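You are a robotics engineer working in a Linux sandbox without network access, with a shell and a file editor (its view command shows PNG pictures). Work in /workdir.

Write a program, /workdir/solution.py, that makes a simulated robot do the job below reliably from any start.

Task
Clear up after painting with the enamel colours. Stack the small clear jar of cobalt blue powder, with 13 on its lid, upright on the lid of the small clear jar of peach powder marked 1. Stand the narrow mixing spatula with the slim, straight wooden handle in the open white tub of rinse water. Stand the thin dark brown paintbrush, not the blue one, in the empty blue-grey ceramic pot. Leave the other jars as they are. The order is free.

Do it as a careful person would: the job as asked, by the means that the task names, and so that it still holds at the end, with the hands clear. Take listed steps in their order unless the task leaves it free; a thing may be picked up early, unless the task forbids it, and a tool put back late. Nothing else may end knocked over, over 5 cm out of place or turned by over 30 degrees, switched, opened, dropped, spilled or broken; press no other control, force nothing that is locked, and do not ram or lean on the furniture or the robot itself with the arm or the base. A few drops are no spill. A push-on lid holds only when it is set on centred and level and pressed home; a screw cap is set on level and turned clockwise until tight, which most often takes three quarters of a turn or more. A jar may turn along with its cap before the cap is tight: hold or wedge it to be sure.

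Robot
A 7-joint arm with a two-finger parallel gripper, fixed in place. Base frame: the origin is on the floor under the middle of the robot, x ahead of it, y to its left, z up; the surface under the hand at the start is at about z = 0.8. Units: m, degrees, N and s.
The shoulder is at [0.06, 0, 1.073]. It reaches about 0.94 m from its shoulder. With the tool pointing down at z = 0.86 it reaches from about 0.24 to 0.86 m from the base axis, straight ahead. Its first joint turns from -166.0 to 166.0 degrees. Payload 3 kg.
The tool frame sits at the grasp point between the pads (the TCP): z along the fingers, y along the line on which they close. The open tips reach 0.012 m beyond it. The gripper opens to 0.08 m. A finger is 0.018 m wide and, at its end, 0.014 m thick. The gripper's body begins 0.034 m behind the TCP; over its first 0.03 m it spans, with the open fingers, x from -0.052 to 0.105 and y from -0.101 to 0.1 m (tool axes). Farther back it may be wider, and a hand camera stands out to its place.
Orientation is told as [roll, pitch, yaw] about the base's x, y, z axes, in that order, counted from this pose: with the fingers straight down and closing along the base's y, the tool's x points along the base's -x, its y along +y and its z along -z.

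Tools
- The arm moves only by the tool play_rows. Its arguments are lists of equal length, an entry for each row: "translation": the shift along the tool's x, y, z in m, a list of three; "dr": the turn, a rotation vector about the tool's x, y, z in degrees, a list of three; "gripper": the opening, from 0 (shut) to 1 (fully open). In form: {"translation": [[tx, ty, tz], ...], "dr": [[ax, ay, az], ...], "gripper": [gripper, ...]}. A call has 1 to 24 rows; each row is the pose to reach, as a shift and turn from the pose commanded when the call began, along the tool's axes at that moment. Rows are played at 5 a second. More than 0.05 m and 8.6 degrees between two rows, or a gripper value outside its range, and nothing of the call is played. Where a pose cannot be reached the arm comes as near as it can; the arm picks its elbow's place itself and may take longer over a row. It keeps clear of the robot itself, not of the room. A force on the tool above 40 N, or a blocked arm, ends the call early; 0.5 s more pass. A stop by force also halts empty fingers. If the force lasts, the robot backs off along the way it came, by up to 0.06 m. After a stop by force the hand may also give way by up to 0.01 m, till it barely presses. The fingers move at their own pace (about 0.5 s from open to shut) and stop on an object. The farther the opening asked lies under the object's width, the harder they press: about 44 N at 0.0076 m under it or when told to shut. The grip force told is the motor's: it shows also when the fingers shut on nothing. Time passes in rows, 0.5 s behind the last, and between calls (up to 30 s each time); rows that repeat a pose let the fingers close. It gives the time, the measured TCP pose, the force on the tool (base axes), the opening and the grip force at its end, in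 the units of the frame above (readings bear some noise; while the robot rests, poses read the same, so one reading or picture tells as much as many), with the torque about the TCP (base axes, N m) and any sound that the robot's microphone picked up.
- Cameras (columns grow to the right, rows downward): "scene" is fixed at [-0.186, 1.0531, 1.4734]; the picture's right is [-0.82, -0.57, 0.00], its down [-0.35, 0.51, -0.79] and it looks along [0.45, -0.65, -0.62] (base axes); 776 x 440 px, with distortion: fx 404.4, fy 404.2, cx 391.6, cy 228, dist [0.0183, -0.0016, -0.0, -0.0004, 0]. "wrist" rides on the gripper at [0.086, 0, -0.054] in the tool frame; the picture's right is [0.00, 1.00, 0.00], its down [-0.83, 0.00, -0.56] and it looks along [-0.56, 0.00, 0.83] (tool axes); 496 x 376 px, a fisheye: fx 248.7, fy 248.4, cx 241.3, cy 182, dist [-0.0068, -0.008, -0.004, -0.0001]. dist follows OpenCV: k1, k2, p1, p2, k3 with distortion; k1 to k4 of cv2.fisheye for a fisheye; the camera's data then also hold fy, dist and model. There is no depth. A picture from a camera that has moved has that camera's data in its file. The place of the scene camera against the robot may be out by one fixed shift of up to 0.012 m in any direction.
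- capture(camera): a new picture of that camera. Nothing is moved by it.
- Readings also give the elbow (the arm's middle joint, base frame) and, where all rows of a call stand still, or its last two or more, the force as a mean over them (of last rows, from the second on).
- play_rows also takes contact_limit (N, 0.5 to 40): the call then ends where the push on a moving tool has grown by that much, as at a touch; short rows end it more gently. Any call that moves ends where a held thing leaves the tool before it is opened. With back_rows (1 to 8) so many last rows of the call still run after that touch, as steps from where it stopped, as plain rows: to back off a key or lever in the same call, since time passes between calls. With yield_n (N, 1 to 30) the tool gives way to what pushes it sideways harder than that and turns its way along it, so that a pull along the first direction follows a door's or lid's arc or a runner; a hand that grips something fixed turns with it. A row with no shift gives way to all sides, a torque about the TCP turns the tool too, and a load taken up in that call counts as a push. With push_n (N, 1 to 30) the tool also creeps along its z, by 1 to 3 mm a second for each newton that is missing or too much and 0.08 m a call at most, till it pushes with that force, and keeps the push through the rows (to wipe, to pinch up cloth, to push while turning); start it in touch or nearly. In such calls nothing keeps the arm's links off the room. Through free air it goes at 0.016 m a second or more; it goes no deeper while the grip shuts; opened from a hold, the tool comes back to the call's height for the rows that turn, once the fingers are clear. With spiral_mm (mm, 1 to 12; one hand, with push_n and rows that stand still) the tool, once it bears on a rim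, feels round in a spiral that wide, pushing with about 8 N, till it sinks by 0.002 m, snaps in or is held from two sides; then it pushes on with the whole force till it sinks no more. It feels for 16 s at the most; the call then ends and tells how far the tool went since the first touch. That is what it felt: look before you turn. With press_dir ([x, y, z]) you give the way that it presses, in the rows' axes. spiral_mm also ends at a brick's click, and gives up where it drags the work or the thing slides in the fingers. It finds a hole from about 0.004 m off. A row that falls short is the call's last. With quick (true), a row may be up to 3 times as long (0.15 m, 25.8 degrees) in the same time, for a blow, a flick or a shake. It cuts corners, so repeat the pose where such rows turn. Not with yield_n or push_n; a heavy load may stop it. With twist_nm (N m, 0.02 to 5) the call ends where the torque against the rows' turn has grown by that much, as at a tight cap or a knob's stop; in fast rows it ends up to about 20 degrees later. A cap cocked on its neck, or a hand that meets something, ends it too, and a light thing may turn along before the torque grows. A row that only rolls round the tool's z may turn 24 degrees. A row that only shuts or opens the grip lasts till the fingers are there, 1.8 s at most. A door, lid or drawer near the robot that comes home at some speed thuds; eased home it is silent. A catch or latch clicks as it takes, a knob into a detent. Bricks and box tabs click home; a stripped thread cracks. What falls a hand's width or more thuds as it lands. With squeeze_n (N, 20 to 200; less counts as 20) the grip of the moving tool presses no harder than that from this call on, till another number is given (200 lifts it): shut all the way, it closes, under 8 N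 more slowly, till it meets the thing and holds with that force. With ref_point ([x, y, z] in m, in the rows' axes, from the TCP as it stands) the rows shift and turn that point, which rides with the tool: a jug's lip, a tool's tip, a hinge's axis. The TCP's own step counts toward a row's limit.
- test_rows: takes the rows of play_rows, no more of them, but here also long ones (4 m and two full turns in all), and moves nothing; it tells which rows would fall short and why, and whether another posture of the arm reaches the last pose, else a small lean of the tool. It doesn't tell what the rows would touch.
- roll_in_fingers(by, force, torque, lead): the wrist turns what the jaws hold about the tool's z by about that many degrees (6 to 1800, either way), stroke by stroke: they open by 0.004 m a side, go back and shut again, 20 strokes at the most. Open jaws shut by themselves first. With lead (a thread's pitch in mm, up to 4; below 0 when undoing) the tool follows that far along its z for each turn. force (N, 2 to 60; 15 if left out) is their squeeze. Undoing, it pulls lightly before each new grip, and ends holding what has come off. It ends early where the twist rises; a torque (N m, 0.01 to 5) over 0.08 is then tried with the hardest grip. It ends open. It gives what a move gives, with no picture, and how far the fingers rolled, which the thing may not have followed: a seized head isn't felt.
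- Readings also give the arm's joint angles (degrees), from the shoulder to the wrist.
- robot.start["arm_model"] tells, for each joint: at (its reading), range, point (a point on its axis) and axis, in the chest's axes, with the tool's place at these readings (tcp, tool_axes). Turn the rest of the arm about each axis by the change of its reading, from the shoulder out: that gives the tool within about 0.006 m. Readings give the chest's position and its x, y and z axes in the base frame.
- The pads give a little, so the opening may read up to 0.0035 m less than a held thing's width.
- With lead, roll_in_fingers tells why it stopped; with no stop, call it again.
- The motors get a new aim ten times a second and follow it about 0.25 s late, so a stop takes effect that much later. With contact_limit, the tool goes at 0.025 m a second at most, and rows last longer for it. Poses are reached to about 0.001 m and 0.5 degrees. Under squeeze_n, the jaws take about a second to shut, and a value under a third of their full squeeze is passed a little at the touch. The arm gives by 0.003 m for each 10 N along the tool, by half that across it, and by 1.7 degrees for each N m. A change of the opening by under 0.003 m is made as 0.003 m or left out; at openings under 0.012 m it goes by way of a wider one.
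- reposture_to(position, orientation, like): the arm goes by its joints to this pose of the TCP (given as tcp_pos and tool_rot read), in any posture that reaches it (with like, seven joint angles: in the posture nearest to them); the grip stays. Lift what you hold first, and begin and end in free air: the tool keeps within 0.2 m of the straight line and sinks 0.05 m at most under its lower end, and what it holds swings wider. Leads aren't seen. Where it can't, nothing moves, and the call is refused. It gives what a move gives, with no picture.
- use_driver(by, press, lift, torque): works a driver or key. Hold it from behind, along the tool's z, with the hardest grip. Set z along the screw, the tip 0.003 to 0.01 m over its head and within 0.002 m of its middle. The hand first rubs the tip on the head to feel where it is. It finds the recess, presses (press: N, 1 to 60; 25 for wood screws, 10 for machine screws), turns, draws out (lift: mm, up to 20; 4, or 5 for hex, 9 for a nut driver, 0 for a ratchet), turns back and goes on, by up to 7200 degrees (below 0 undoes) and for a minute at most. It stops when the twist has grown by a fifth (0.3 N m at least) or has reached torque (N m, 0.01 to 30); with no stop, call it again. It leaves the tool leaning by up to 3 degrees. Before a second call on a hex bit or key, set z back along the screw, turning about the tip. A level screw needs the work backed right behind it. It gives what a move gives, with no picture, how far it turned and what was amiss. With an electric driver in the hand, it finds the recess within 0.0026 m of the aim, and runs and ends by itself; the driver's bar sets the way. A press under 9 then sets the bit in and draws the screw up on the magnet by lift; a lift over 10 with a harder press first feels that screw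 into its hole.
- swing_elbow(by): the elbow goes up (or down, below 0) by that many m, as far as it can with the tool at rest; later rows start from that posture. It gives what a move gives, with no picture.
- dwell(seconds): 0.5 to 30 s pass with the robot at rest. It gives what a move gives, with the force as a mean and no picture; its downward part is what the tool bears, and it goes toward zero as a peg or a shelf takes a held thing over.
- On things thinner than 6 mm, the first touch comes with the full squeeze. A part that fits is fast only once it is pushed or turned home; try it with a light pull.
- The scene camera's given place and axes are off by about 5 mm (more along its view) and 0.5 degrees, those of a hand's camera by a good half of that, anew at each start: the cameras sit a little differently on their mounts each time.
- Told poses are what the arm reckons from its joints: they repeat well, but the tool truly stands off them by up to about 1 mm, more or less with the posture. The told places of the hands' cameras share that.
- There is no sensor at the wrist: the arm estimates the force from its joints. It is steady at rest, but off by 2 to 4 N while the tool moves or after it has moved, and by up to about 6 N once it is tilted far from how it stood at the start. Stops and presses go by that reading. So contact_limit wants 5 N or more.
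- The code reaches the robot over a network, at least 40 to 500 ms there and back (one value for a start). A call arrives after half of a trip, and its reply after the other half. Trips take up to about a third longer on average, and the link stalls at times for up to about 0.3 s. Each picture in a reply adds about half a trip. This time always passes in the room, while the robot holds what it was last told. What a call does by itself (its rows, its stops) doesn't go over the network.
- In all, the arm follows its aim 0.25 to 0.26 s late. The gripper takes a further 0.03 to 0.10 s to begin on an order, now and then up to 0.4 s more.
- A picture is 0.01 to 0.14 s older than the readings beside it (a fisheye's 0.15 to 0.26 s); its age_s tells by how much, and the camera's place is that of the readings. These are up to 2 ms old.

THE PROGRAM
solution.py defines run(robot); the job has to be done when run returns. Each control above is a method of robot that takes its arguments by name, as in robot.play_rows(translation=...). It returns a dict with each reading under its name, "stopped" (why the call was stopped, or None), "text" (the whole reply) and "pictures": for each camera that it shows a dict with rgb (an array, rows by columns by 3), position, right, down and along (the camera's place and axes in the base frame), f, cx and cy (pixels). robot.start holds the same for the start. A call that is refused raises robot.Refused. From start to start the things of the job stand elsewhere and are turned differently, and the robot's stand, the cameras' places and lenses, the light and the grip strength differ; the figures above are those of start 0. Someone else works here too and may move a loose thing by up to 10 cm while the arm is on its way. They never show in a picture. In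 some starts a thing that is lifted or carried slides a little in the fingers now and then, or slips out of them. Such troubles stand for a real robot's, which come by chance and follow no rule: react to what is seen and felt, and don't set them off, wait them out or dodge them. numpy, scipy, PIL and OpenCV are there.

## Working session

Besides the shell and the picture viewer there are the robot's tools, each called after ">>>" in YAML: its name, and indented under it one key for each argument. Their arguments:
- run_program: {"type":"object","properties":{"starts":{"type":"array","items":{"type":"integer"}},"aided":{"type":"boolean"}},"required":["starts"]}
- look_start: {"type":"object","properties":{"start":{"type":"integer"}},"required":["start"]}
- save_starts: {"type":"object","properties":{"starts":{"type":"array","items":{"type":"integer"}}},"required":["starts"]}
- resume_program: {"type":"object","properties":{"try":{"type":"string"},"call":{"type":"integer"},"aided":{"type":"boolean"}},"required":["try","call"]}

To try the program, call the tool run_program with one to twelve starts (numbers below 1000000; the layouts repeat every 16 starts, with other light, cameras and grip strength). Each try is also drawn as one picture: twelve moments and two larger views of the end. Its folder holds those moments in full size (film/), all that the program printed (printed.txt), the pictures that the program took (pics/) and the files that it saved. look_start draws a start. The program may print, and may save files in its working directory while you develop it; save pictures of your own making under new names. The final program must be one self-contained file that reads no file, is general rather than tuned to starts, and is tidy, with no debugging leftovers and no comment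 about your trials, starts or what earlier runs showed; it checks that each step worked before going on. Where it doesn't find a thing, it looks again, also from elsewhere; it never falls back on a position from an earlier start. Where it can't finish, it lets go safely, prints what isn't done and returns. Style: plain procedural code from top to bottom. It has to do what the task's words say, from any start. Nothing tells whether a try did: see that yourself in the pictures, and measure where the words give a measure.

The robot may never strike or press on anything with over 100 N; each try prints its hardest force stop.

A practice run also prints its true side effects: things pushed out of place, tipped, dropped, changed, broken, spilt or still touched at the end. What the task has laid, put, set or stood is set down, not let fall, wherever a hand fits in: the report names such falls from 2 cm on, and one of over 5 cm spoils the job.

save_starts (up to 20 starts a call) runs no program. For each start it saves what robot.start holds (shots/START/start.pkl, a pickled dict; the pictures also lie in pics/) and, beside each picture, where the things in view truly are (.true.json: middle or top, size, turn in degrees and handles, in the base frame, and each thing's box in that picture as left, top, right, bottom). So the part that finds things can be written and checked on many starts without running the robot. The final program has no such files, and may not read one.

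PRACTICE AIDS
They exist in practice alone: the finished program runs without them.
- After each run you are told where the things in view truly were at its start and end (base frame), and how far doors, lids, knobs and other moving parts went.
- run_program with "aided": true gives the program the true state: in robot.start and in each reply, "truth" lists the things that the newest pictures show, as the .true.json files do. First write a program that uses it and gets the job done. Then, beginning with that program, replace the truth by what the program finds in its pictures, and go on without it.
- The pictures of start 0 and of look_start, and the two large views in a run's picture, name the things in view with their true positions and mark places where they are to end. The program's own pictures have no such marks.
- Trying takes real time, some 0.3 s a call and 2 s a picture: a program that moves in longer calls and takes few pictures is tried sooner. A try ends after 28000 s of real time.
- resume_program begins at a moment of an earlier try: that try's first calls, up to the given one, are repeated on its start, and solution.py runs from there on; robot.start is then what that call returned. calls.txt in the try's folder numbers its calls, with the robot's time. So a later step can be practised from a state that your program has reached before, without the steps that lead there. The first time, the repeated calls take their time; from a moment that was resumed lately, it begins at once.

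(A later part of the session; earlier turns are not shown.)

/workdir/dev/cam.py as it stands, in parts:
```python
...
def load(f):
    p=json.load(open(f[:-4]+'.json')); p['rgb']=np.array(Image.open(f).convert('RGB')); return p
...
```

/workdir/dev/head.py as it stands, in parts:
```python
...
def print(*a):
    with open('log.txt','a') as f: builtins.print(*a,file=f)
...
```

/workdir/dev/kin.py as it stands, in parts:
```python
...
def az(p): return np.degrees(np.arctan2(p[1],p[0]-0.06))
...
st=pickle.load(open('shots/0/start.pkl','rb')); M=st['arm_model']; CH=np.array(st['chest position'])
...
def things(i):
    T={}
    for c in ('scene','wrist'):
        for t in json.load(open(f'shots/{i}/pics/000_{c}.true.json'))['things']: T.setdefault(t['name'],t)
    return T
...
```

View /workdir/view/a.png

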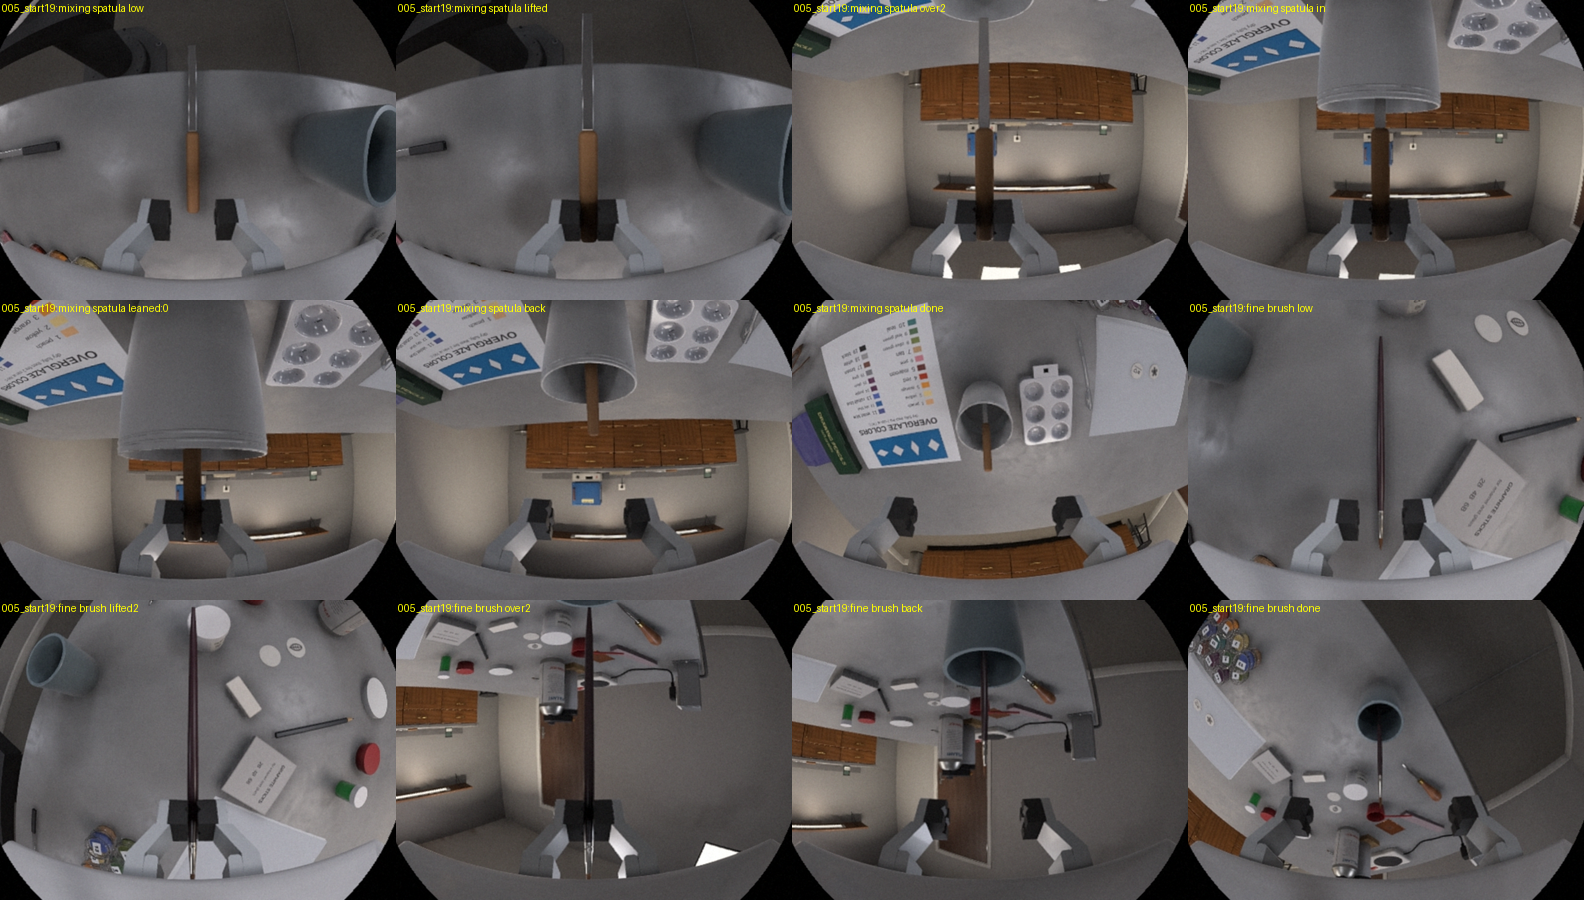

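```bash
cd /workdir; ls; ls dev runs view | head -120; cat dev/head.py; cat dev/proto.py
```

```text
dev
pics
runs
shots
solution.py
start0
view
dev:
ba.pkl
ba.py
cam.py
fing.py
head.py
kin.py
lib.py
mont.py
proto.py
show.py
side.py
stk.py
t.py
tab.py
vis.py

runs:
002_start5
003_start5
004_start2
005_start16
005_start19
005_start21
005_start22
005_start23
005_start24
005_start25
005_start27
006_start21
006_start22

view:
a.png
b.png
c.png
sc0.png
sc1.png
sc2.png
sc3.png
import numpy as np, cv2, pickle, json
from scipy.spatial.transform import Rotation as Rot
R0=np.diag([-1.,1.,-1.]); UP=np.array([0,0,1.])
def rot_of(r): return Rot.from_euler('xyz',r['tool_rot'],degrees=True).as_matrix()@R0
def tool(yaw,tilt=0.):
    return Rot.from_euler('z',yaw,degrees=True).as_matrix()@R0@Rot.from_euler('y',tilt,degrees=True).as_matrix()
def hd(a): return np.array([np.cos(np.radians(a)),np.sin(np.radians(a)),0])
def az(p): return np.degrees(np.arctan2(p[1],p[0]-0.06))
def wrapyaw(y,p): return az(p)+(y-az(p)+135)%360-135
S={}; T={}; LOG=[]
import builtins
def print(*a):
    with open('log.txt','a') as f: builtins.print(*a,file=f)
def stretch(p,R):
    v=np.array(p)-0.207*R[:,2]-[0.06,0,1.073]; a=v@R[:,2]
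    return np.hypot(a,np.linalg.norm(v-a*R[:,2])-0.088)
KEY=('cobalt blue powder jar','peach powder jar','mixing spatula','rinse water tub','fine brush','brush pot')
def note(r,tag):
    for t in r['truth']:
        n=t['name']
        if n=='jar lid' or 'paper' in n: continue
        if n in T and np.linalg.norm(np.subtract(t['centre'],T[n]['centre']))>0.0025 and n!=S.get('held'):
            print('MOVED',n,T[n]['centre'],T[n].get('yaw'),'->',t['centre'],t.get('yaw'),t.get('tilt'),'at',tag,S['r']['clock'],S['r']['tcp_pos'])
        T[n]=t
        if n==S.get('held'):
            R=rot_of(S['r']); print('  held',tag,n,np.round(R.T@(np.array(t['centre'])-S['r']['tcp_pos'])*1000,1),t['centre'],t['yaw'],t['tilt'],t['foot_top_z'],S['r']['finger_gap'],S['r']['grasp_force'])
def cap(robot,tag,cam='wrist'):
    r=robot.capture(camera=cam); note(r,tag)
    LOG.append(dict(tag=tag,cam=cam,pic=r['pictures'][cam],truth=r['truth'],known=dict(T),state={k:v for k,v in S['r'].items() if k not in('pictures','truth')}))
def move(robot,p,yaw=None,tilt=None,g=None,step=0.04,ang=7.,**kw):
    p=np.array(p,float); yaw=S['yaw'] if yaw is None else yaw; tilt=S['tilt'] if tilt is None else tilt
    g=S['g'] if g is None else g
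    p0=np.array(S['r']['tcp_pos']); y0,t0=S['yaw'],S['tilt']
    n=max(1,int(np.ceil(max(np.linalg.norm(p-p0)/step,np.hypot(yaw-y0,tilt-t0)/ang))))
    fs=[(i+1)/n for i in range(n)]
    for k in range(0,n,22):
        f=fs[k:k+22]; f.append(f[-1])
        pc=np.array(S['r']['tcp_pos']); Rc=rot_of(S['r'])
        r=robot.play_rows(translation=[(Rc.T@(p0+(p-p0)*a-pc)).tolist() for a in f],dr=[Rot.from_matrix(Rc.T@tool(y0+(yaw-y0)*a,t0+(tilt-t0)*a)).as_rotvec(degrees=True).tolist() for a in f],gripper=[g/0.08]*len(f),**kw)
        S['g']=g; S['r']=r; note(r,'move')
        if r['stopped'] or 'out of reach' in r['text']:
            print('STOP',[l for l in r['text'].split('\n') if 'stopped' in l or 'reach' in l or 'sound' in l or 'heard' in l],r['tcp_pos'],r['joint angles']); S['yaw'],S['tilt']=yaw,tilt; Rm=rot_of(r); yy=np.degrees(np.arctan2(-Rm[0,1],Rm[1,1])); S['yaw']=yaw+(yy-yaw+180)%360-180; S['tilt']=np.degrees(np.arctan2(Rm[2,0],-Rm[2,2])); return r
        extra=[k for k in r if k not in ('stopped','text','clock','tcp_pos','tool_rot','force','torque','finger_gap','grasp_force','joint angles','elbow','chest position','chest axes','truth','pictures','mean force',"joints allow a turn about the tool's z of")]
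        if extra: print('EXTRA',{k:r[k] for k in extra})
    S['yaw'],S['tilt']=yaw,tilt
    return r
def travel(robot,p,yaw,tilt,g=None,z=1.03):
    c=np.array(S['r']['tcp_pos'])
    if c[2]<z-0.01: move(robot,[c[0],c[1],z])
    move(robot,[p[0],p[1],max(z,p[2])],yaw,tilt,g)
    return move(robot,p)
def view(robot,target,dist,relyaw,tilt,tag,z=None):
    yaw=az(target)+relyaw
    for tilt in range(tilt,-40,-5):
        R=tool(yaw,tilt)
        cam=np.array(target)-dist*(R@np.array([-0.56,0,0.83])); p=cam-R@np.array([0.086,0,-0.054])
        if stretch(p,R)<0.70 and (z is None or stretch([p[0],p[1],z],R)<0.705): break
    if z is None: move(robot,p,yaw,tilt)
    else: travel(robot,p,yaw,tilt,z=z)
    cap(robot,tag)
def stick(robot,name,cont,s,sign,L,floor):
    c=np.array(T[name]['centre']); view(robot,c,0.24,0,20,name+' far',z=1.03)
    view(robot,c+0.0,0.24,40,10,name+' far2')
    k=np.array(T[cont]['centre']); k[2]=0.886
    for _ in range(3):
        c=np.array(T[name]['centre']); ψ=T[name]['yaw']+(0 if sign>0 else 180)
        G=c-hd(ψ)*s; G[2]=0.8157; yaw=wrapyaw(ψ-180,G)
        travel(robot,G+0.10*UP,yaw,30,0.08,z=0.95); cap(robot,name+' hover')
        move(robot,G+0.045*UP,g=0.024); cap(robot,name+' low')
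        if np.linalg.norm(np.array(T[name]['centre'])-c)<0.002: break
    move(robot,G+0.008*UP); r=move(robot,G-0.003*UP,step=0.0015,contact_limit=6)
    move(robot,np.array(r['tcp_pos'])+0.0005*UP)
    S['held']=name
    r=move(robot,S['r']['tcp_pos'],g=0); r=move(robot,S['r']['tcp_pos'],g=0); cap(robot,name+' shut')
    move(robot,G+0.03*UP,step=0.01); cap(robot,name+' lifted')
    move(robot,G+0.13*UP,step=0.02); cap(robot,name+' lifted2')
    yaw=az(k); grip=np.array([0.0117*-0.5,0,0.0117*0.866]); down=np.array([0.866,0,0.5]); tip=grip+down*(L/2+s)
    p=k+0.03*UP-tool(yaw,-60)@tip
    move(robot,[G[0],G[1],p[2]],step=0.03); cap(robot,name+' high')
    move(robot,p+hd(yaw)*-0.0,yaw,-60,step=0.03); cap(robot,name+' over'); cap(robot,name+' over','scene')
    k=np.array(T[cont]['centre']); k[2]=0.886; k=k-0.006*hd(yaw)
    move(robot,k+0.02*UP-tool(yaw,-60)@tip); cap(robot,name+' over2')
    k[2]=0.83; move(robot,k-tool(yaw,-60)@tip,step=0.02); cap(robot,name+' in')
    k[2]=0.795; r=move(robot,k-tool(yaw,-60)@tip,step=0.002,contact_limit=6); cap(robot,name+' bottom')
    k=np.array(r['tcp_pos'])+tool(yaw,-60)@tip; print('tip at',k); k[2]+=0.001
    move(robot,k-tool(yaw,-47)@tip,yaw,-47,step=0.01,ang=3); cap(robot,name+' leaned'); cap(robot,name+' leaned','scene')
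    move(robot,S['r']['tcp_pos'],g=0.04); cap(robot,name+' open')
    move(robot,np.array(S['r']['tcp_pos'])-0.05*tool(yaw,-47)[:,2]+0.02*UP,step=0.02); cap(robot,name+' back')
    S['held']=None
    move(robot,np.array(S['r']['tcp_pos'])+0.06*UP,yaw,0,g=0.08); cap(robot,name+' done')
def run(robot):
    try: job(robot)
    except Exception as e:
        import traceback; print(traceback.format_exc())
    finally: pickle.dump(LOG,open('log.pkl','wb'))
import numpy as np, cv2, pickle, json
from scipy.spatial.transform import Rotation as Rot
R0=np.diag([-1.,1.,-1.]); UP=np.array([0,0,1.])
def rot_of(r): return Rot.from_euler('xyz',r['tool_rot'],degrees=True).as_matrix()@R0
def tool(yaw,tilt=0.):
    return Rot.from_euler('z',yaw,degrees=True).as_matrix()@R0@Rot.from_euler('y',tilt,degrees=True).as_matrix()
def hd(a): return np.array([np.cos(np.radians(a)),np.sin(np.radians(a)),0])
def az(p): return np.degrees(np.arctan2(p[1],p[0]-0.06))
def wrapyaw(y,p): return az(p)+(y-az(p)+135)%360-135
S={}; T={}; LOG=[]
import builtins
def print(*a):
    with open('log.txt','a') as f: builtins.print(*a,file=f)
def stretch(p,R):
    v=np.array(p)-0.207*R[:,2]-[0.06,0,1.073]; a=v@R[:,2]
    return np.hypot(a,np.linalg.norm(v-a*R[:,2])-0.088)
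KEY=('cobalt blue powder jar','peach powder jar','mixing spatula','rinse water tub','fine brush','brush pot')
def note(r,tag):
    for t in r['truth']:
        n=t['name']
        if n=='jar lid' or 'paper' in n: continue
        if n in T and np.linalg.norm(np.subtract(t['centre'],T[n]['centre']))>0.0025 and n!=S.get('held'):
            print('MOVED',n,T[n]['centre'],T[n].get('yaw'),'->',t['centre'],t.get('yaw'),t.get('tilt'),'at',tag,S['r']['clock'],S['r']['tcp_pos'])
        T[n]=t
        if n==S.get('held'):
            R=rot_of(S['r']); print('  held',tag,n,np.round(R.T@(np.array(t['centre'])-S['r']['tcp_pos'])*1000,1),t['centre'],t['yaw'],t['tilt'],t['foot_top_z'],S['r']['finger_gap'],S['r']['grasp_force'])
def cap(robot,tag,cam='wrist'):
    r=robot.capture(camera=cam); note(r,tag)
    LOG.append(dict(tag=tag,cam=cam,pic=r['pictures'][cam],truth=r['truth'],known=dict(T),state={k:v for k,v in S['r'].items() if k not in('pictures','truth')}))
def move(robot,p,yaw=None,tilt=None,g=None,step=0.04,ang=7.,**kw):
    p=np.array(p,float); yaw=S['yaw'] if yaw is None else yaw; tilt=S['tilt'] if tilt is None else tilt
    g=S['g'] if g is None else g
    p0=np.array(S['r']['tcp_pos']); y0,t0=S['yaw'],S['tilt']
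    n=max(1,int(np.ceil(max(np.linalg.norm(p-p0)/step,np.hypot(yaw-y0,tilt-t0)/ang))))
    fs=[(i+1)/n for i in range(n)]
    for k in range(0,n,22):
        f=fs[k:k+22]; f.append(f[-1])
        pc=np.array(S['r']['tcp_pos']); Rc=rot_of(S['r'])
        r=robot.play_rows(translation=[(Rc.T@(p0+(p-p0)*a-pc)).tolist() for a in f],dr=[Rot.from_matrix(Rc.T@tool(y0+(yaw-y0)*a,t0+(tilt-t0)*a)).as_rotvec(degrees=True).tolist() for a in f],gripper=[g/0.08]*len(f),**kw)
        S['g']=g; S['r']=r; note(r,'move')
        if r['stopped'] or 'out of reach' in r['text']:
            print('STOP',[l for l in r['text'].split('\n') if 'stopped' in l or 'reach' in l or 'sound' in l or 'heard' in l],r['tcp_pos'],r['joint angles']); S['yaw'],S['tilt']=yaw,tilt; Rm=rot_of(r); yy=np.degrees(np.arctan2(-Rm[0,1],Rm[1,1])); S['yaw']=yaw+(yy-yaw+180)%360-180; S['tilt']=np.degrees(np.arctan2(Rm[2,0],-Rm[2,2])); return r
        extra=[k for k in r if k not in ('stopped','text','clock','tcp_pos','tool_rot','force','torque','finger_gap','grasp_force','joint angles','elbow','chest position','chest axes','truth','pictures','mean force',"joints allow a turn about the tool's z of")]
        if extra: print('EXTRA',{k:r[k] for k in extra})
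    S['yaw'],S['tilt']=yaw,tilt
    return r
def travel(robot,p,yaw,tilt,g=None,z=1.03):
    c=np.array(S['r']['tcp_pos'])
    if c[2]<z-0.01: move(robot,[c[0],c[1],z])
    move(robot,[p[0],p[1],max(z,p[2])],yaw,tilt,g)
    return move(robot,p)
def view(robot,target,dist,relyaw,tilt,tag,z=None):
    yaw=az(target)+relyaw
    for tilt in range(tilt,-40,-5):
        R=tool(yaw,tilt)
        cam=np.array(target)-dist*(R@np.array([-0.56,0,0.83])); p=cam-R@np.array([0.086,0,-0.054])
        if stretch(p,R)<0.70 and (z is None or stretch([p[0],p[1],z],R)<0.705): break
    if z is None: move(robot,p,yaw,tilt)
    else: travel(robot,p,yaw,tilt,z=z)
    cap(robot,tag)
def stick(robot,name,cont,s,sign,L,floor):
    c=np.array(T[name]['centre']); view(robot,c,0.24,0,20,name+' far',z=1.03)
    view(robot,c+0.0,0.24,40,10,name+' far2')
    k=np.array(T[cont]['centre']); k[2]=0.886
    for _ in range(3):
        c=np.array(T[name]['centre']); ψ=T[name]['yaw']+(0 if sign>0 else 180)
        G=c-hd(ψ)*s; G[2]=0.8157; yaw=wrapyaw(ψ-180,G)
        travel(robot,G+0.10*UP,yaw,30,0.08,z=0.95); cap(robot,name+' hover')
        move(robot,G+0.045*UP,g=0.024); cap(robot,name+' low')
        if np.linalg.norm(np.array(T[name]['centre'])-c)<0.002: break
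    move(robot,G+0.008*UP); r=move(robot,G-0.003*UP,step=0.0015,contact_limit=6)
    move(robot,np.array(r['tcp_pos'])+0.0005*UP)
    S['held']=name
    r=move(robot,S['r']['tcp_pos'],g=0); r=move(robot,S['r']['tcp_pos'],g=0); cap(robot,name+' shut')
    move(robot,G+0.03*UP,step=0.01); cap(robot,name+' lifted')
    move(robot,G+0.13*UP,step=0.02); cap(robot,name+' lifted2')
    yaw=az(k); grip=np.array([0.0117*-0.5,0,0.0117*0.866]); down=np.array([0.866,0,0.5]); tip=grip+down*(L/2+s)
    p=k+0.03*UP-tool(yaw,-60)@tip
    move(robot,[G[0],G[1],p[2]],step=0.03); cap(robot,name+' high')
    move(robot,p+hd(yaw)*-0.0,yaw,-60,step=0.03); cap(robot,name+' over'); cap(robot,name+' over','scene')
    k=np.array(T[cont]['centre']); k[2]=0.886; k=k-0.006*hd(yaw)
    move(robot,k+0.02*UP-tool(yaw,-60)@tip); cap(robot,name+' over2')
    k[2]=0.83; move(robot,k-tool(yaw,-60)@tip,step=0.02); cap(robot,name+' in')
    k[2]=0.795; r=move(robot,k-tool(yaw,-60)@tip,step=0.002,contact_limit=6); cap(robot,name+' bottom')
    k=np.array(r['tcp_pos'])+tool(yaw,-60)@tip; print('tip at',k); k[2]+=0.001
    move(robot,k-tool(yaw,-47)@tip,yaw,-47,step=0.01,ang=3); cap(robot,name+' leaned'); cap(robot,name+' leaned','scene')
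    move(robot,S['r']['tcp_pos'],g=0.04); cap(robot,name+' open')
    move(robot,np.array(S['r']['tcp_pos'])-0.05*tool(yaw,-47)[:,2]+0.02*UP,step=0.02); cap(robot,name+' back')
    S['held']=None
    move(robot,np.array(S['r']['tcp_pos'])+0.06*UP,yaw,0,g=0.08); cap(robot,name+' done')
def run(robot):
    try: job(robot)
    except Exception as e:
        import traceback; print(traceback.format_exc())
    finally: pickle.dump(LOG,open('log.pkl','wb'))
def job(robot):
    S.update(r=robot.start,g=0.08,yaw=0.,tilt=0.); note(robot.start,'start')
    sc=robot.start['pictures']['scene']; aim=sc['position']+sc['along']*(0.8-sc['position'][2])/sc['along'][2]
    a0=az(aim); print('aim',aim,a0)
    for a in a0+np.array([60,30,0,-30,-60]):
        move(robot,hd(a)*0.47+[0.06,0,1.12],a,20); cap(robot,'survey')
    for n in ('rinse water tub','brush pot'):
        k=np.array(T[n]['centre']); k[2]=0.886
        view(robot,k,0.2,0,15,n+' a',z=1.05); view(robot,k,0.2,50,0,n+' b')
    stick(robot,'mixing spatula','rinse water tub',0.05,1,0.135,0.803)
    lid=np.array([t for t in S['r']['truth'] if t['name']=='jar lid'][0]['centre'])
    view(robot,lid,0.22,0,20,'jars far',z=1.03)
    J='cobalt blue powder jar'
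    tyaw=T[J]['yaw']+90
    view(robot,np.array(T[J]['centre'])+0.01*UP,0.13,0,15,'13 a'); view(robot,np.array(T[J]['centre'])+0.01*UP,0.13,60,15,'13 b')
    view(robot,lid,0.13,60,15,'1 a'); view(robot,lid,0.13,0,15,'1 b')
    for _ in range(3):
        c=np.array(T[J]['centre']); yaw=wrapyaw(tyaw+46.5,c); G=c+0.0025*hd(tyaw+46.5); G[2]=0.818
        travel(robot,G+0.09*UP,yaw,0,0.08,z=0.93); cap(robot,'13 hover')
        move(robot,G+0.03*UP,g=0.048); cap(robot,'13 low')
        if np.linalg.norm(np.array(T[J]['centre'])-c)<0.002: break
    move(robot,G,step=0.004,contact_limit=6); cap(robot,'13 around')
    S['held']=J
    move(robot,G,g=0,squeeze_n=25); move(robot,G); move(robot,G); cap(robot,'13 shut')
    move(robot,G+0.028*UP,step=0.005); cap(robot,'13 lifted')
    P=np.array(T['peach powder jar']['centre'])+G-c; P[2]=G[2]+0.028
    pot=np.array(T['brush pot']['centre'])
    if np.linalg.norm((pot-P)[:2])<0.15:
        move(robot,P+0.04*UP,wrapyaw(np.degrees(np.arctan2(*(pot-P)[1::-1])),P),step=0.01); P=np.array(T['peach powder jar']['centre'])+0.0025*hd(S['yaw']);P[2]=G[2]+0.028
    move(robot,P,step=0.01); cap(robot,'13 over')
    r=move(robot,P-0.014*UP,step=0.0015,contact_limit=6); cap(robot,'13 down')
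    move(robot,r['tcp_pos'],g=0.05,squeeze_n=200); cap(robot,'13 open')
    S['held']=None
    move(robot,P+0.06*UP,step=0.015); cap(robot,'13 done')
    view(robot,lid,0.15,0,0,'stack a'); view(robot,lid,0.15,60,0,'stack b')
    stick(robot,'fine brush','brush pot',0.035,-1,0.182,0.806)
    move(robot,np.array(S['r']['tcp_pos'])+0.05*UP); cap(robot,'end','scene')
    for n in KEY: print('END',T.get(n))
```

```bash
cd /workdir; cat dev/vis.py; cat dev/kin.py; cat dev/show.py; cat dev/mont.py
```

```text
import numpy as np, cv2, pickle, glob
from PIL import Image
from scipy.spatial.transform import Rotation as Rot
from scipy.optimize import least_squares
from scipy import ndimage as ndi
R0=np.diag([-1.,1.,-1.]); UP=np.array([0,0,1.])
def rot_of(r): return Rot.from_euler('xyz',r['tool_rot'],degrees=True).as_matrix()@R0
def hd(a): return np.array([np.cos(np.radians(a)),np.sin(np.radians(a)),0])
def lens(p,c):
    k=p['dist']; r=np.hypot(c[...,0],c[...,1])+1e-12; t=np.arctan2(r,c[...,2]); t2=t*t
    s=t*(1+t2*(k[0]+t2*(k[1]+t2*(k[2]+t2*k[3]))))/r
    s=np.where(t<1.35,s,1e3/r)
    return np.stack([p['cx']+p['f']*c[...,0]*s,p['cy']+p['fy']*c[...,1]*s],-1)
def project(v,X): return lens(v,(np.asarray(X)-v['at'])@v['axes'])
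def sample(img,uv):
    uv=np.asarray(uv,np.float32); sh=uv.shape[:-1]; m=uv.reshape(-1,sh[-1],2)
    o=cv2.remap(img,m[...,0],m[...,1],cv2.INTER_LINEAR); return o.reshape(sh+img.shape[2:])
NOM_AT=np.array([0.086,0,-0.0543]); NOM_AX=np.array([[0,1,0],[-0.8268,0,-0.5625],[-0.5625,0,0.8268]]).T
PAD=dict(x=0.0075,z=0.0109,v=0.0103)
def calibrate(grey,pic,gap,pad=PAD):
    g=cv2.GaussianBlur(np.log(grey.astype(np.float32)+8),(0,0),0.8)
    t=np.linspace(0.2,0.8,8)[:,None]; P=[];N=[]
    for s in (-1,1):
        corner=np.array([pad['x'],s*(gap/2+pad['v']),pad['z']])
        P+=[corner+t*[0,-s*0.0065,0],corner+t*[0,0,-0.018]]; N+=[np.tile([0,0,1.],(8,1)),np.tile([0,s*1.,0],(8,1))]
    P=np.vstack(P); N=np.vstack(N)
    def px(m,X): return lens(pic,(X-NOM_AT-m[:3])@NOM_AX@Rot.from_rotvec([0,0,m[3]]).as_matrix())
    def contrast(m): return (sample(g,px(m,P+0.0006*N)[None])-sample(g,px(m,P-0.0006*N)[None]))[0]
    r=np.arange(-0.007,0.0071,0.0007)
    grid=np.stack(np.meshgrid(r,r,r),-1).reshape(-1,1,3)
    c=sample(g,lens(pic,(P+0.0006*N-NOM_AT-grid)@NOM_AX))-sample(g,lens(pic,(P-0.0006*N-NOM_AT-grid)@NOM_AX))
    m=np.r_[grid[np.argmax(np.minimum(c,0.5).sum(1)),0],0]
    from scipy.optimize import minimize
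    o=minimize(lambda u:-contrast(m+u*[1e-3,1e-3,1e-3,1e-2]).mean(),np.zeros(4),method='Nelder-Mead',options=dict(initial_simplex=np.vstack([np.zeros(4),0.4*np.eye(4)]),xatol=0.01,fatol=1e-5))
    m=m+o.x*[1e-3,1e-3,1e-3,1e-2]
    return m,contrast(m).reshape(4,8).mean(1)
def mkview(e,m,src='tcp'):
    p=dict(e['pic']); s=e['state']; R=rot_of(s); ax=NOM_AX@Rot.from_rotvec([0,0,m[3]]).as_matrix()
    if src=='tcp': p['at']=s['tcp_pos']+R@(NOM_AT+m[:3]); p['axes']=R@ax
    else:
        R=np.c_[p['right'],p['down'],p['along']]@NOM_AX.T; p['at']=p['position']+R@m[:3]; p['axes']=R@ax
    p['img']=p['rgb'].astype(np.float32); p['gap']=s['finger_gap']; return p
def grid(c,half,res,z):
    a=np.arange(-half,half+res/2,res); X,Y=np.meshgrid(c[0]+a,c[1]+a); return np.stack([X,Y,np.full_like(X,z)],-1)
def loadrun(run):
    L=pickle.load(open(f'runs/{run}/log.pkl','rb'))
    sv=[e for e in L if e['tag']=='survey']
    med=np.median([e['pic']['rgb'].mean(2) for e in sv],0)
    m,q=calibrate(med,sv[0]['pic'],np.mean([e['state']['finger_gap'] for e in sv]))
    return L,m,q
RUNS=['004_start2']+[f'005_start{i}' for i in (16,19,21,22,23,24,25,27)]
import numpy as np, pickle, json
from scipy.spatial.transform import Rotation as Rot
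from scipy.optimize import least_squares
R0=np.diag([-1.,1.,-1.]); UP=np.array([0,0,1.])
def tool(yaw,tilt=0.,roll=0.): return Rot.from_euler('ZX',[yaw,roll],degrees=True).as_matrix()@R0@Rot.from_euler('y',tilt,degrees=True).as_matrix()
def hd(a): return np.array([np.cos(np.radians(a)),np.sin(np.radians(a)),0])
def az(p): return np.degrees(np.arctan2(p[1],p[0]-0.06))
def stretch(p,R):
    v=np.array(p)-0.207*R[:,2]-[0.06,0,1.073]; a=v@R[:,2]
    return np.hypot(a,np.linalg.norm(v-a*R[:,2])-0.088)
st=pickle.load(open('shots/0/start.pkl','rb')); M=st['arm_model']; CH=np.array(st['chest position'])
def fk(q):
    p=np.array(M['tcp']); R=np.array(M['tool_axes']).T
    Rs=Rot.from_rotvec(np.array(M['axis'])*np.radians(np.array(q)-M['at'])[:,None]).as_matrix()
    for i in range(6,-1,-1):
        p=Rs[i]@(p-M['point'][i])+M['point'][i]; R=Rs[i]@R
    return p+CH,R
def ik(p,R,yaw):
    lo,hi=np.array(M['range']).T; lo=lo+4; hi=hi-4; lo[3]=32
    a=az(p); q0=np.clip([a,35,0,90,0,60,a-yaw],lo+1,hi-1)
    def f(q):
        P,Q=fk(q); return np.r_[(P-p)*1000,Rot.from_matrix(Q.T@R).as_rotvec()*300,q[2]*0.003]
    s=least_squares(f,q0,bounds=(lo,hi)); return s.x,np.linalg.norm(s.fun[:6])
def things(i):
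    T={}
    for c in ('scene','wrist'):
        for t in json.load(open(f'shots/{i}/pics/000_{c}.true.json'))['things']: T.setdefault(t['name'],t)
    return T
def box(x,y,z,d=0.008):
    g=np.stack(np.meshgrid(*[np.linspace(a,b,int(np.ceil((b-a)/d))+1) for a,b in (x,y,z)]),-1).reshape(-1,3); return g
HAND=np.vstack([box((-.02,.02),(-.101,.101),(-.05,-.034)),box((-.026,.026),(-.103,.103),(-.08,-.05)),box((-.031,.031),(-.103,.103),(-.125,-.08)),box((-.052,-.028),(-.018,.018),(-.08,-.042)),box((.074,.11),(-.014,.014),(-.083,-.047)),box((.03,.08),(-.006,.006),(-.1,-.07))])
if __name__=='__main__':
  for i in range(16):
    T=things(i); pot=np.array(T['brush pot']['centre'])
    for n,s,sg in (('mixing spatula',0.05,0),('fine brush',0.035,180)):
        c=np.array(T[n]['centre']); psi=T[n]['yaw']+sg; out=[]
        for rev,th,roll in ((0,30,0),(0,20,0),(0,10,0),(0,20,8),(1,-10,0),(1,0,0)):
            G=c-hd(psi)*s; G[2]=0.815; yaw=psi-180+180*rev; yaw=az(G)+(yaw-az(G)+135)%360-135
            R=min([tool(yaw,th,r) for r in (roll,-roll)],key=lambda R:stretch(G,R))
            q,e=ik(G,R,yaw); H=G+HAND@R.T
            d=np.hypot(np.maximum(np.linalg.norm(H[:,:2]-pot[:2],axis=1)-0.03,0),np.maximum(H[:,2]-0.885,0)).min()
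            out.append(f'{stretch(G,R):.3f} e{e:.0f} j3{q[2]:4.0f} d{d*1000:3.0f}')
        print(i,n[:6],f'{yaw-180-az(G):5.0f}',' | '.join(out))
import sys,pickle
from PIL import Image, ImageDraw
# show.py out cols scale run:tag[:k] ...
out=sys.argv[1]; cols=int(sys.argv[2]); sc=float(sys.argv[3]); ims=[]; C={}
for a in sys.argv[4:]:
    run,tag,*k=a.split(':')
    if run not in C: C[run]=pickle.load(open(f'runs/{run}/log.pkl','rb'))
    es=[e for e in C[run] if e['tag']==tag]
    for e in ([es[int(k[0])]] if k else es):
        i=Image.fromarray(e['pic']['rgb']); i=i.resize((int(i.width*sc),int(i.height*sc)),Image.LANCZOS); ImageDraw.Draw(i).text((2,2),a,fill=(255,255,0)); ims.append(i)
w=max(i.width for i in ims); h=max(i.height for i in ims)
M=Image.new('RGB',(w*cols,h*((len(ims)+cols-1)//cols)))
for k,i in enumerate(ims): M.paste(i,((k%cols)*w,(k//cols)*h))
M.save(out)
import sys
from PIL import Image, ImageDraw
out=sys.argv[1]; cols=int(sys.argv[2]); sc=float(sys.argv[3]); fs=sys.argv[4:]
ims=[Image.open(f).convert('RGB') for f in fs]
w=int(max(i.width for i in ims)*sc); h=int(max(i.height for i in ims)*sc)
M=Image.new('RGB',(w*cols,h*((len(ims)+cols-1)//cols)))
for k,(i,f) in enumerate(zip(ims,fs)):
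    j=i.resize((int(i.width*sc),int(i.height*sc)),Image.LANCZOS); ImageDraw.Draw(j).text((2,2),'/'.join(f.split('/')[-3::2]),fill=(255,255,0))
    M.paste(j,((k%cols)*w,(k//cols)*h))
M.save(out)
```

View /workdir/start0/pics/000_scene.png

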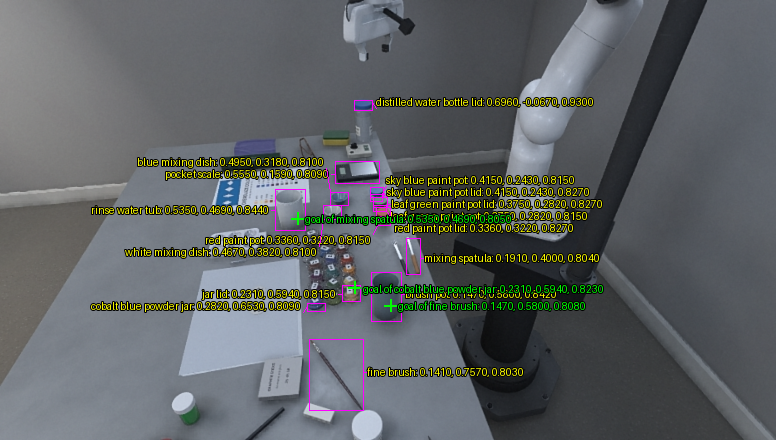

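View /workdir/start0/pics/000_wrist.png

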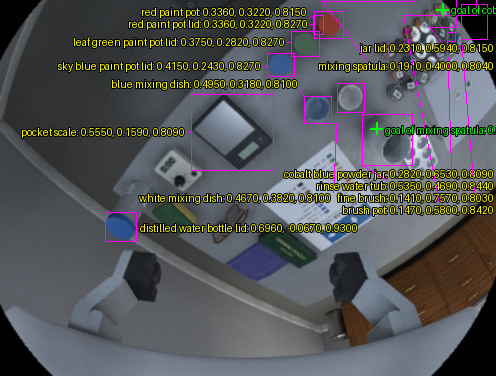

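```bash
cd /workdir; cat dev/tab.py; python dev/tab.py 2>&1 | head -60; python dev/show.py view/a.png 3 1.0 005_start16:survey 005_start22:survey:2
```

```text
import json,pickle,sys
for i in map(int,sys.argv[1:]):
    s=pickle.load(open(f'shots/{i}/start.pkl','rb'))
    print('---',i,s['tcp_pos'],s['tool_rot'],s['chest position'],s['scene']['position'] if 'scene' in s else s['pictures']['scene']['position'], s['joint angles'])
    T={}
    for c in ('scene','wrist'):
        for t in json.load(open(f'shots/{i}/pics/000_{c}.true.json'))['things']: T.setdefault(t['name'],t)
    for n,t in T.items():
        if n in ('cobalt blue powder jar','jar lid','mixing spatula','rinse water tub','fine brush','brush pot'): print('  ',n,t['centre'],t['size'],t['yaw'],t['tilt'],t['foot_top_z'])
    print('   other:',[n for n in T if n not in ('cobalt blue powder jar','jar lid','mixing spatula','rinse water tub','fine brush','brush pot')])
```

View /workdir/view/a.png

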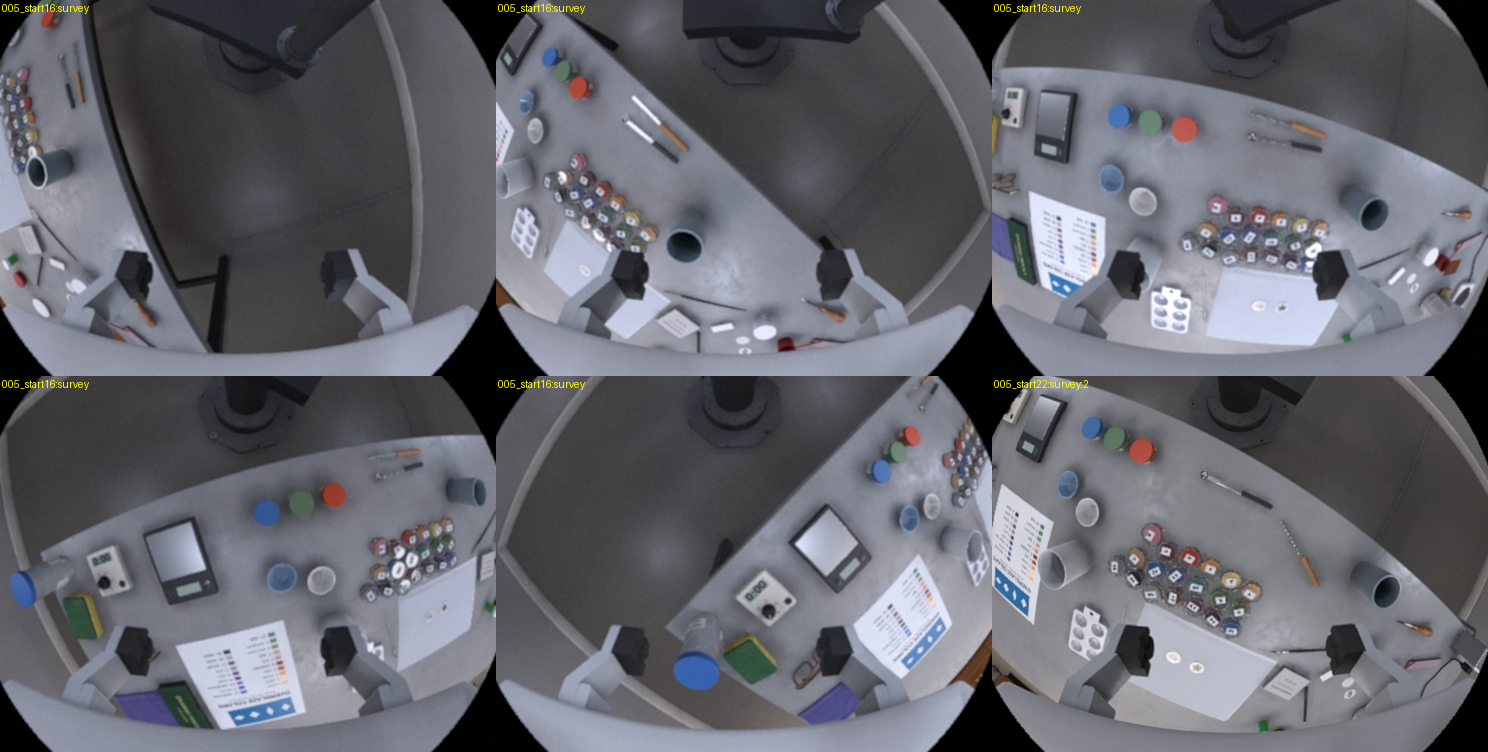

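```bash
cd /workdir; cat > dev/t.py <<'E'
import sys; sys.path.insert(0,'dev')
from kin import *
for i in range(16):
    T=things(i); s=pickle.load(open(f'shots/{i}/start.pkl','rb')); sc=s['pictures']['scene']
    aim=sc['position']+sc['along']*(0.8-sc['position'][2])/sc['along'][2]
    o=f"{i:2d} tcp {np.round(s['tcp_pos'],2)} aim r{np.hypot(aim[0]-.06,aim[1]):.2f} a{az(aim):4.0f} |"
    for n in ('cobalt blue powder jar','jar lid','mixing spatula','rinse water tub','fine brush','brush pot'):
        if n in T:
            c=T[n]['centre']; o+=f" {n.split()[0][:4] if n[0]!='m' else 'spat'} r{np.hypot(c[0]-.06,c[1]):.2f} a{az(c):3.0f}"+(f" y{(T[n]['yaw']-az(c)+180)%360-180:4.0f}" if n in('mixing spatula','fine brush') else '')
        else: o+=' '+n+' none'
    print(o)
print(json.dumps({k:(v if k!='pictures' else 0) for k,v in st.items() if k in('arm_model',)},default=lambda a:np.round(a,4).tolist()))
print(st.keys())
E
python dev/t.py; python dev/mont.py view/b.png 3 0.65 shots/{0,1,3,4,6,10,12,13,15}/pics/000_scene.png
```

```text
 0 tcp [0.45 0.18 1.2 ] aim r0.42 a  55 | coba r0.69 a 71 jar r0.62 a 74 spat r0.42 a 72 y-119 rins r0.67 a 45 fine r0.76 a 84 y-102 brus r0.59 a 81
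 1 tcp [0.32 0.22 1.15] aim r0.34 a  16 | cobalt blue powder jar none jar r0.54 a 29 spat r0.51 a 46 y -57 rins r0.62 a -9 fine r0.68 a 40 y-103 brus r0.61 a 54
 2 tcp [0.24 0.5  1.16] aim r0.64 a  42 | cobalt blue powder jar none jar r0.59 a 37 spat r0.43 a 47 y-137 rins r0.76 a  1 fine r0.75 a 46 y-109 brus r0.67 a 53
 3 tcp [0.11 0.37 1.13] aim r0.58 a  39 | cobalt blue powder jar none jar r0.49 a 31 spat r0.44 a 50 y 128 rins r0.67 a -7 fine r0.64 a 43 y-106 brus r0.54 a 57
 4 tcp [0.51 0.2  1.19] aim r0.41 a  21 | coba r0.66 a 33 jar r0.59 a 37 spat r0.57 a 50 y 137 rins r0.70 a  2 fine r0.75 a 46 y-109 brus r0.65 a 55
 5 tcp [0.52 0.04 1.18] aim r0.24 a  41 | coba r0.66 a 24 jar r0.58 a 26 spat r0.40 a 30 y  69 rins r0.67 a -8 fine r0.72 a 37 y-100 brus r0.65 a 52
 6 tcp [0.26 0.49 1.16] aim r0.27 a  52 | coba r0.63 a 30 jar r0.56 a 33 spat r0.51 a 43 y-162 rins r0.59 a -1 fine r0.72 a 43 y-106 brus r0.60 a 54
 7 tcp [0.4  0.12 1.1 ] aim r0.29 a  74 | coba r0.62 a 36 jar r0.55 a 40 spat r0.44 a 37 y  77 rins r0.53 a  4 fine r0.72 a 48 y-111 brus r0.64 a 54
 8 tcp [-0.04  0.41  1.15] aim r0.36 a  86 | coba r0.67 a 77 jar r0.60 a 80 spat r0.40 a 81 y-128 rins r0.62 a 49 fine r0.76 a 89 y-107 brus r0.70 a 96
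 9 tcp [0.4  0.08 1.13] aim r0.32 a  29 | coba r0.61 a 25 jar r0.54 a 29 spat r0.34 a 26 y-118 rins r0.71 a -7 fine r0.68 a 40 y-103 brus r0.59 a 51
10 tcp [0.08 0.44 1.11] aim r0.53 a  86 | cobalt blue powder jar none jar r0.64 a 78 spat r0.57 a 76 y  50 rins r0.67 a 47 fine r0.79 a 87 y-105 brus r0.67 a 88
11 tcp [0.39 0.29 1.11] aim r0.59 a  50 | coba r0.71 a 75 jar r0.64 a 78 spat r0.48 a 54 y -93 rins r0.67 a 49 fine r0.79 a 87 y-105 brus r0.62 a 92
12 tcp [0.26 0.49 1.15] aim r0.46 a  68 | coba r0.62 a 36 jar r0.55 a 40 spat r0.49 a 48 y -78 rins r0.54 a  3 fine r0.72 a 48 y-111 brus r0.65 a 57
13 tcp [-0.11  0.47  1.15] aim r0.59 a  81 | cobalt blue powder jar none jar r0.60 a 80 spat r0.43 a 51 y  88 rins r0.71 a 46 fine r0.76 a 89 y-107 brus r0.53 a 97
14 tcp [0.06 0.45 1.2 ] aim r0.78 a  90 | cobalt blue powder jar none jar r0.57 a 76 spat r0.38 a 75 y-122 rins r0.72 a 41 fine r0.72 a 86 y-104 brus r0.65 a 92
15 tcp [0.23 0.48 1.18] aim r0.24 a  27 | coba r0.59 a 32 jar r0.52 a 36 spat r0.33 a 38 y-130 rins r0.68 a -3 fine r0.68 a 46 y-109 brus r0.55 a 58
{"arm_model": {"at": [21.49, -23.04, 2.72, 123.68, 1.07, 79.36, 23.8], "range": [[-164.0, 164.0], [-99.0, 99.0], [-164.0, 164.0], [6.0, 174.0], [-164.0, 164.0], [-33.0, 179.0], [-209.0, 119.0]], "point": [[0.06, 0.0, 0.0], [0.06, 0.0, 0.0], [-0.0551, -0.0453, 0.2908], [0.0141, -0.0139, 0.323], [0.3727, 0.1459, 0.333], [0.3727, 0.1459, 0.333], [0.4532, 0.1814, 0.226]], "axis": [[0.0, 0.0, 1.0], [-0.3663, 0.9305, 0.0], [-0.3642, -0.1434, 0.9202], [-0.4065, 0.9135, -0.0185], [0.8992, 0.3964, -0.1851], [-0.4034, 0.915, -0.0001], [-0.0004, -0.0003, -1.0]], "slides": [false, false, false, false, false, false, false], "tcp": [0.4531, 0.1813, 0.126], "tool_axes": [[-1.0, 0.0002, 0.0004], [0.0002, 1.0, -0.0003], [-0.0004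, -0.0003, -1.0]]}}
dict_keys(['stopped', 'text', 'clock', 'tcp_pos', 'tool_rot', 'force', 'torque', 'finger_gap', 'grasp_force', 'joint angles', 'elbow', 'chest position', 'chest axes', 'pictures', 'arm_model'])
```

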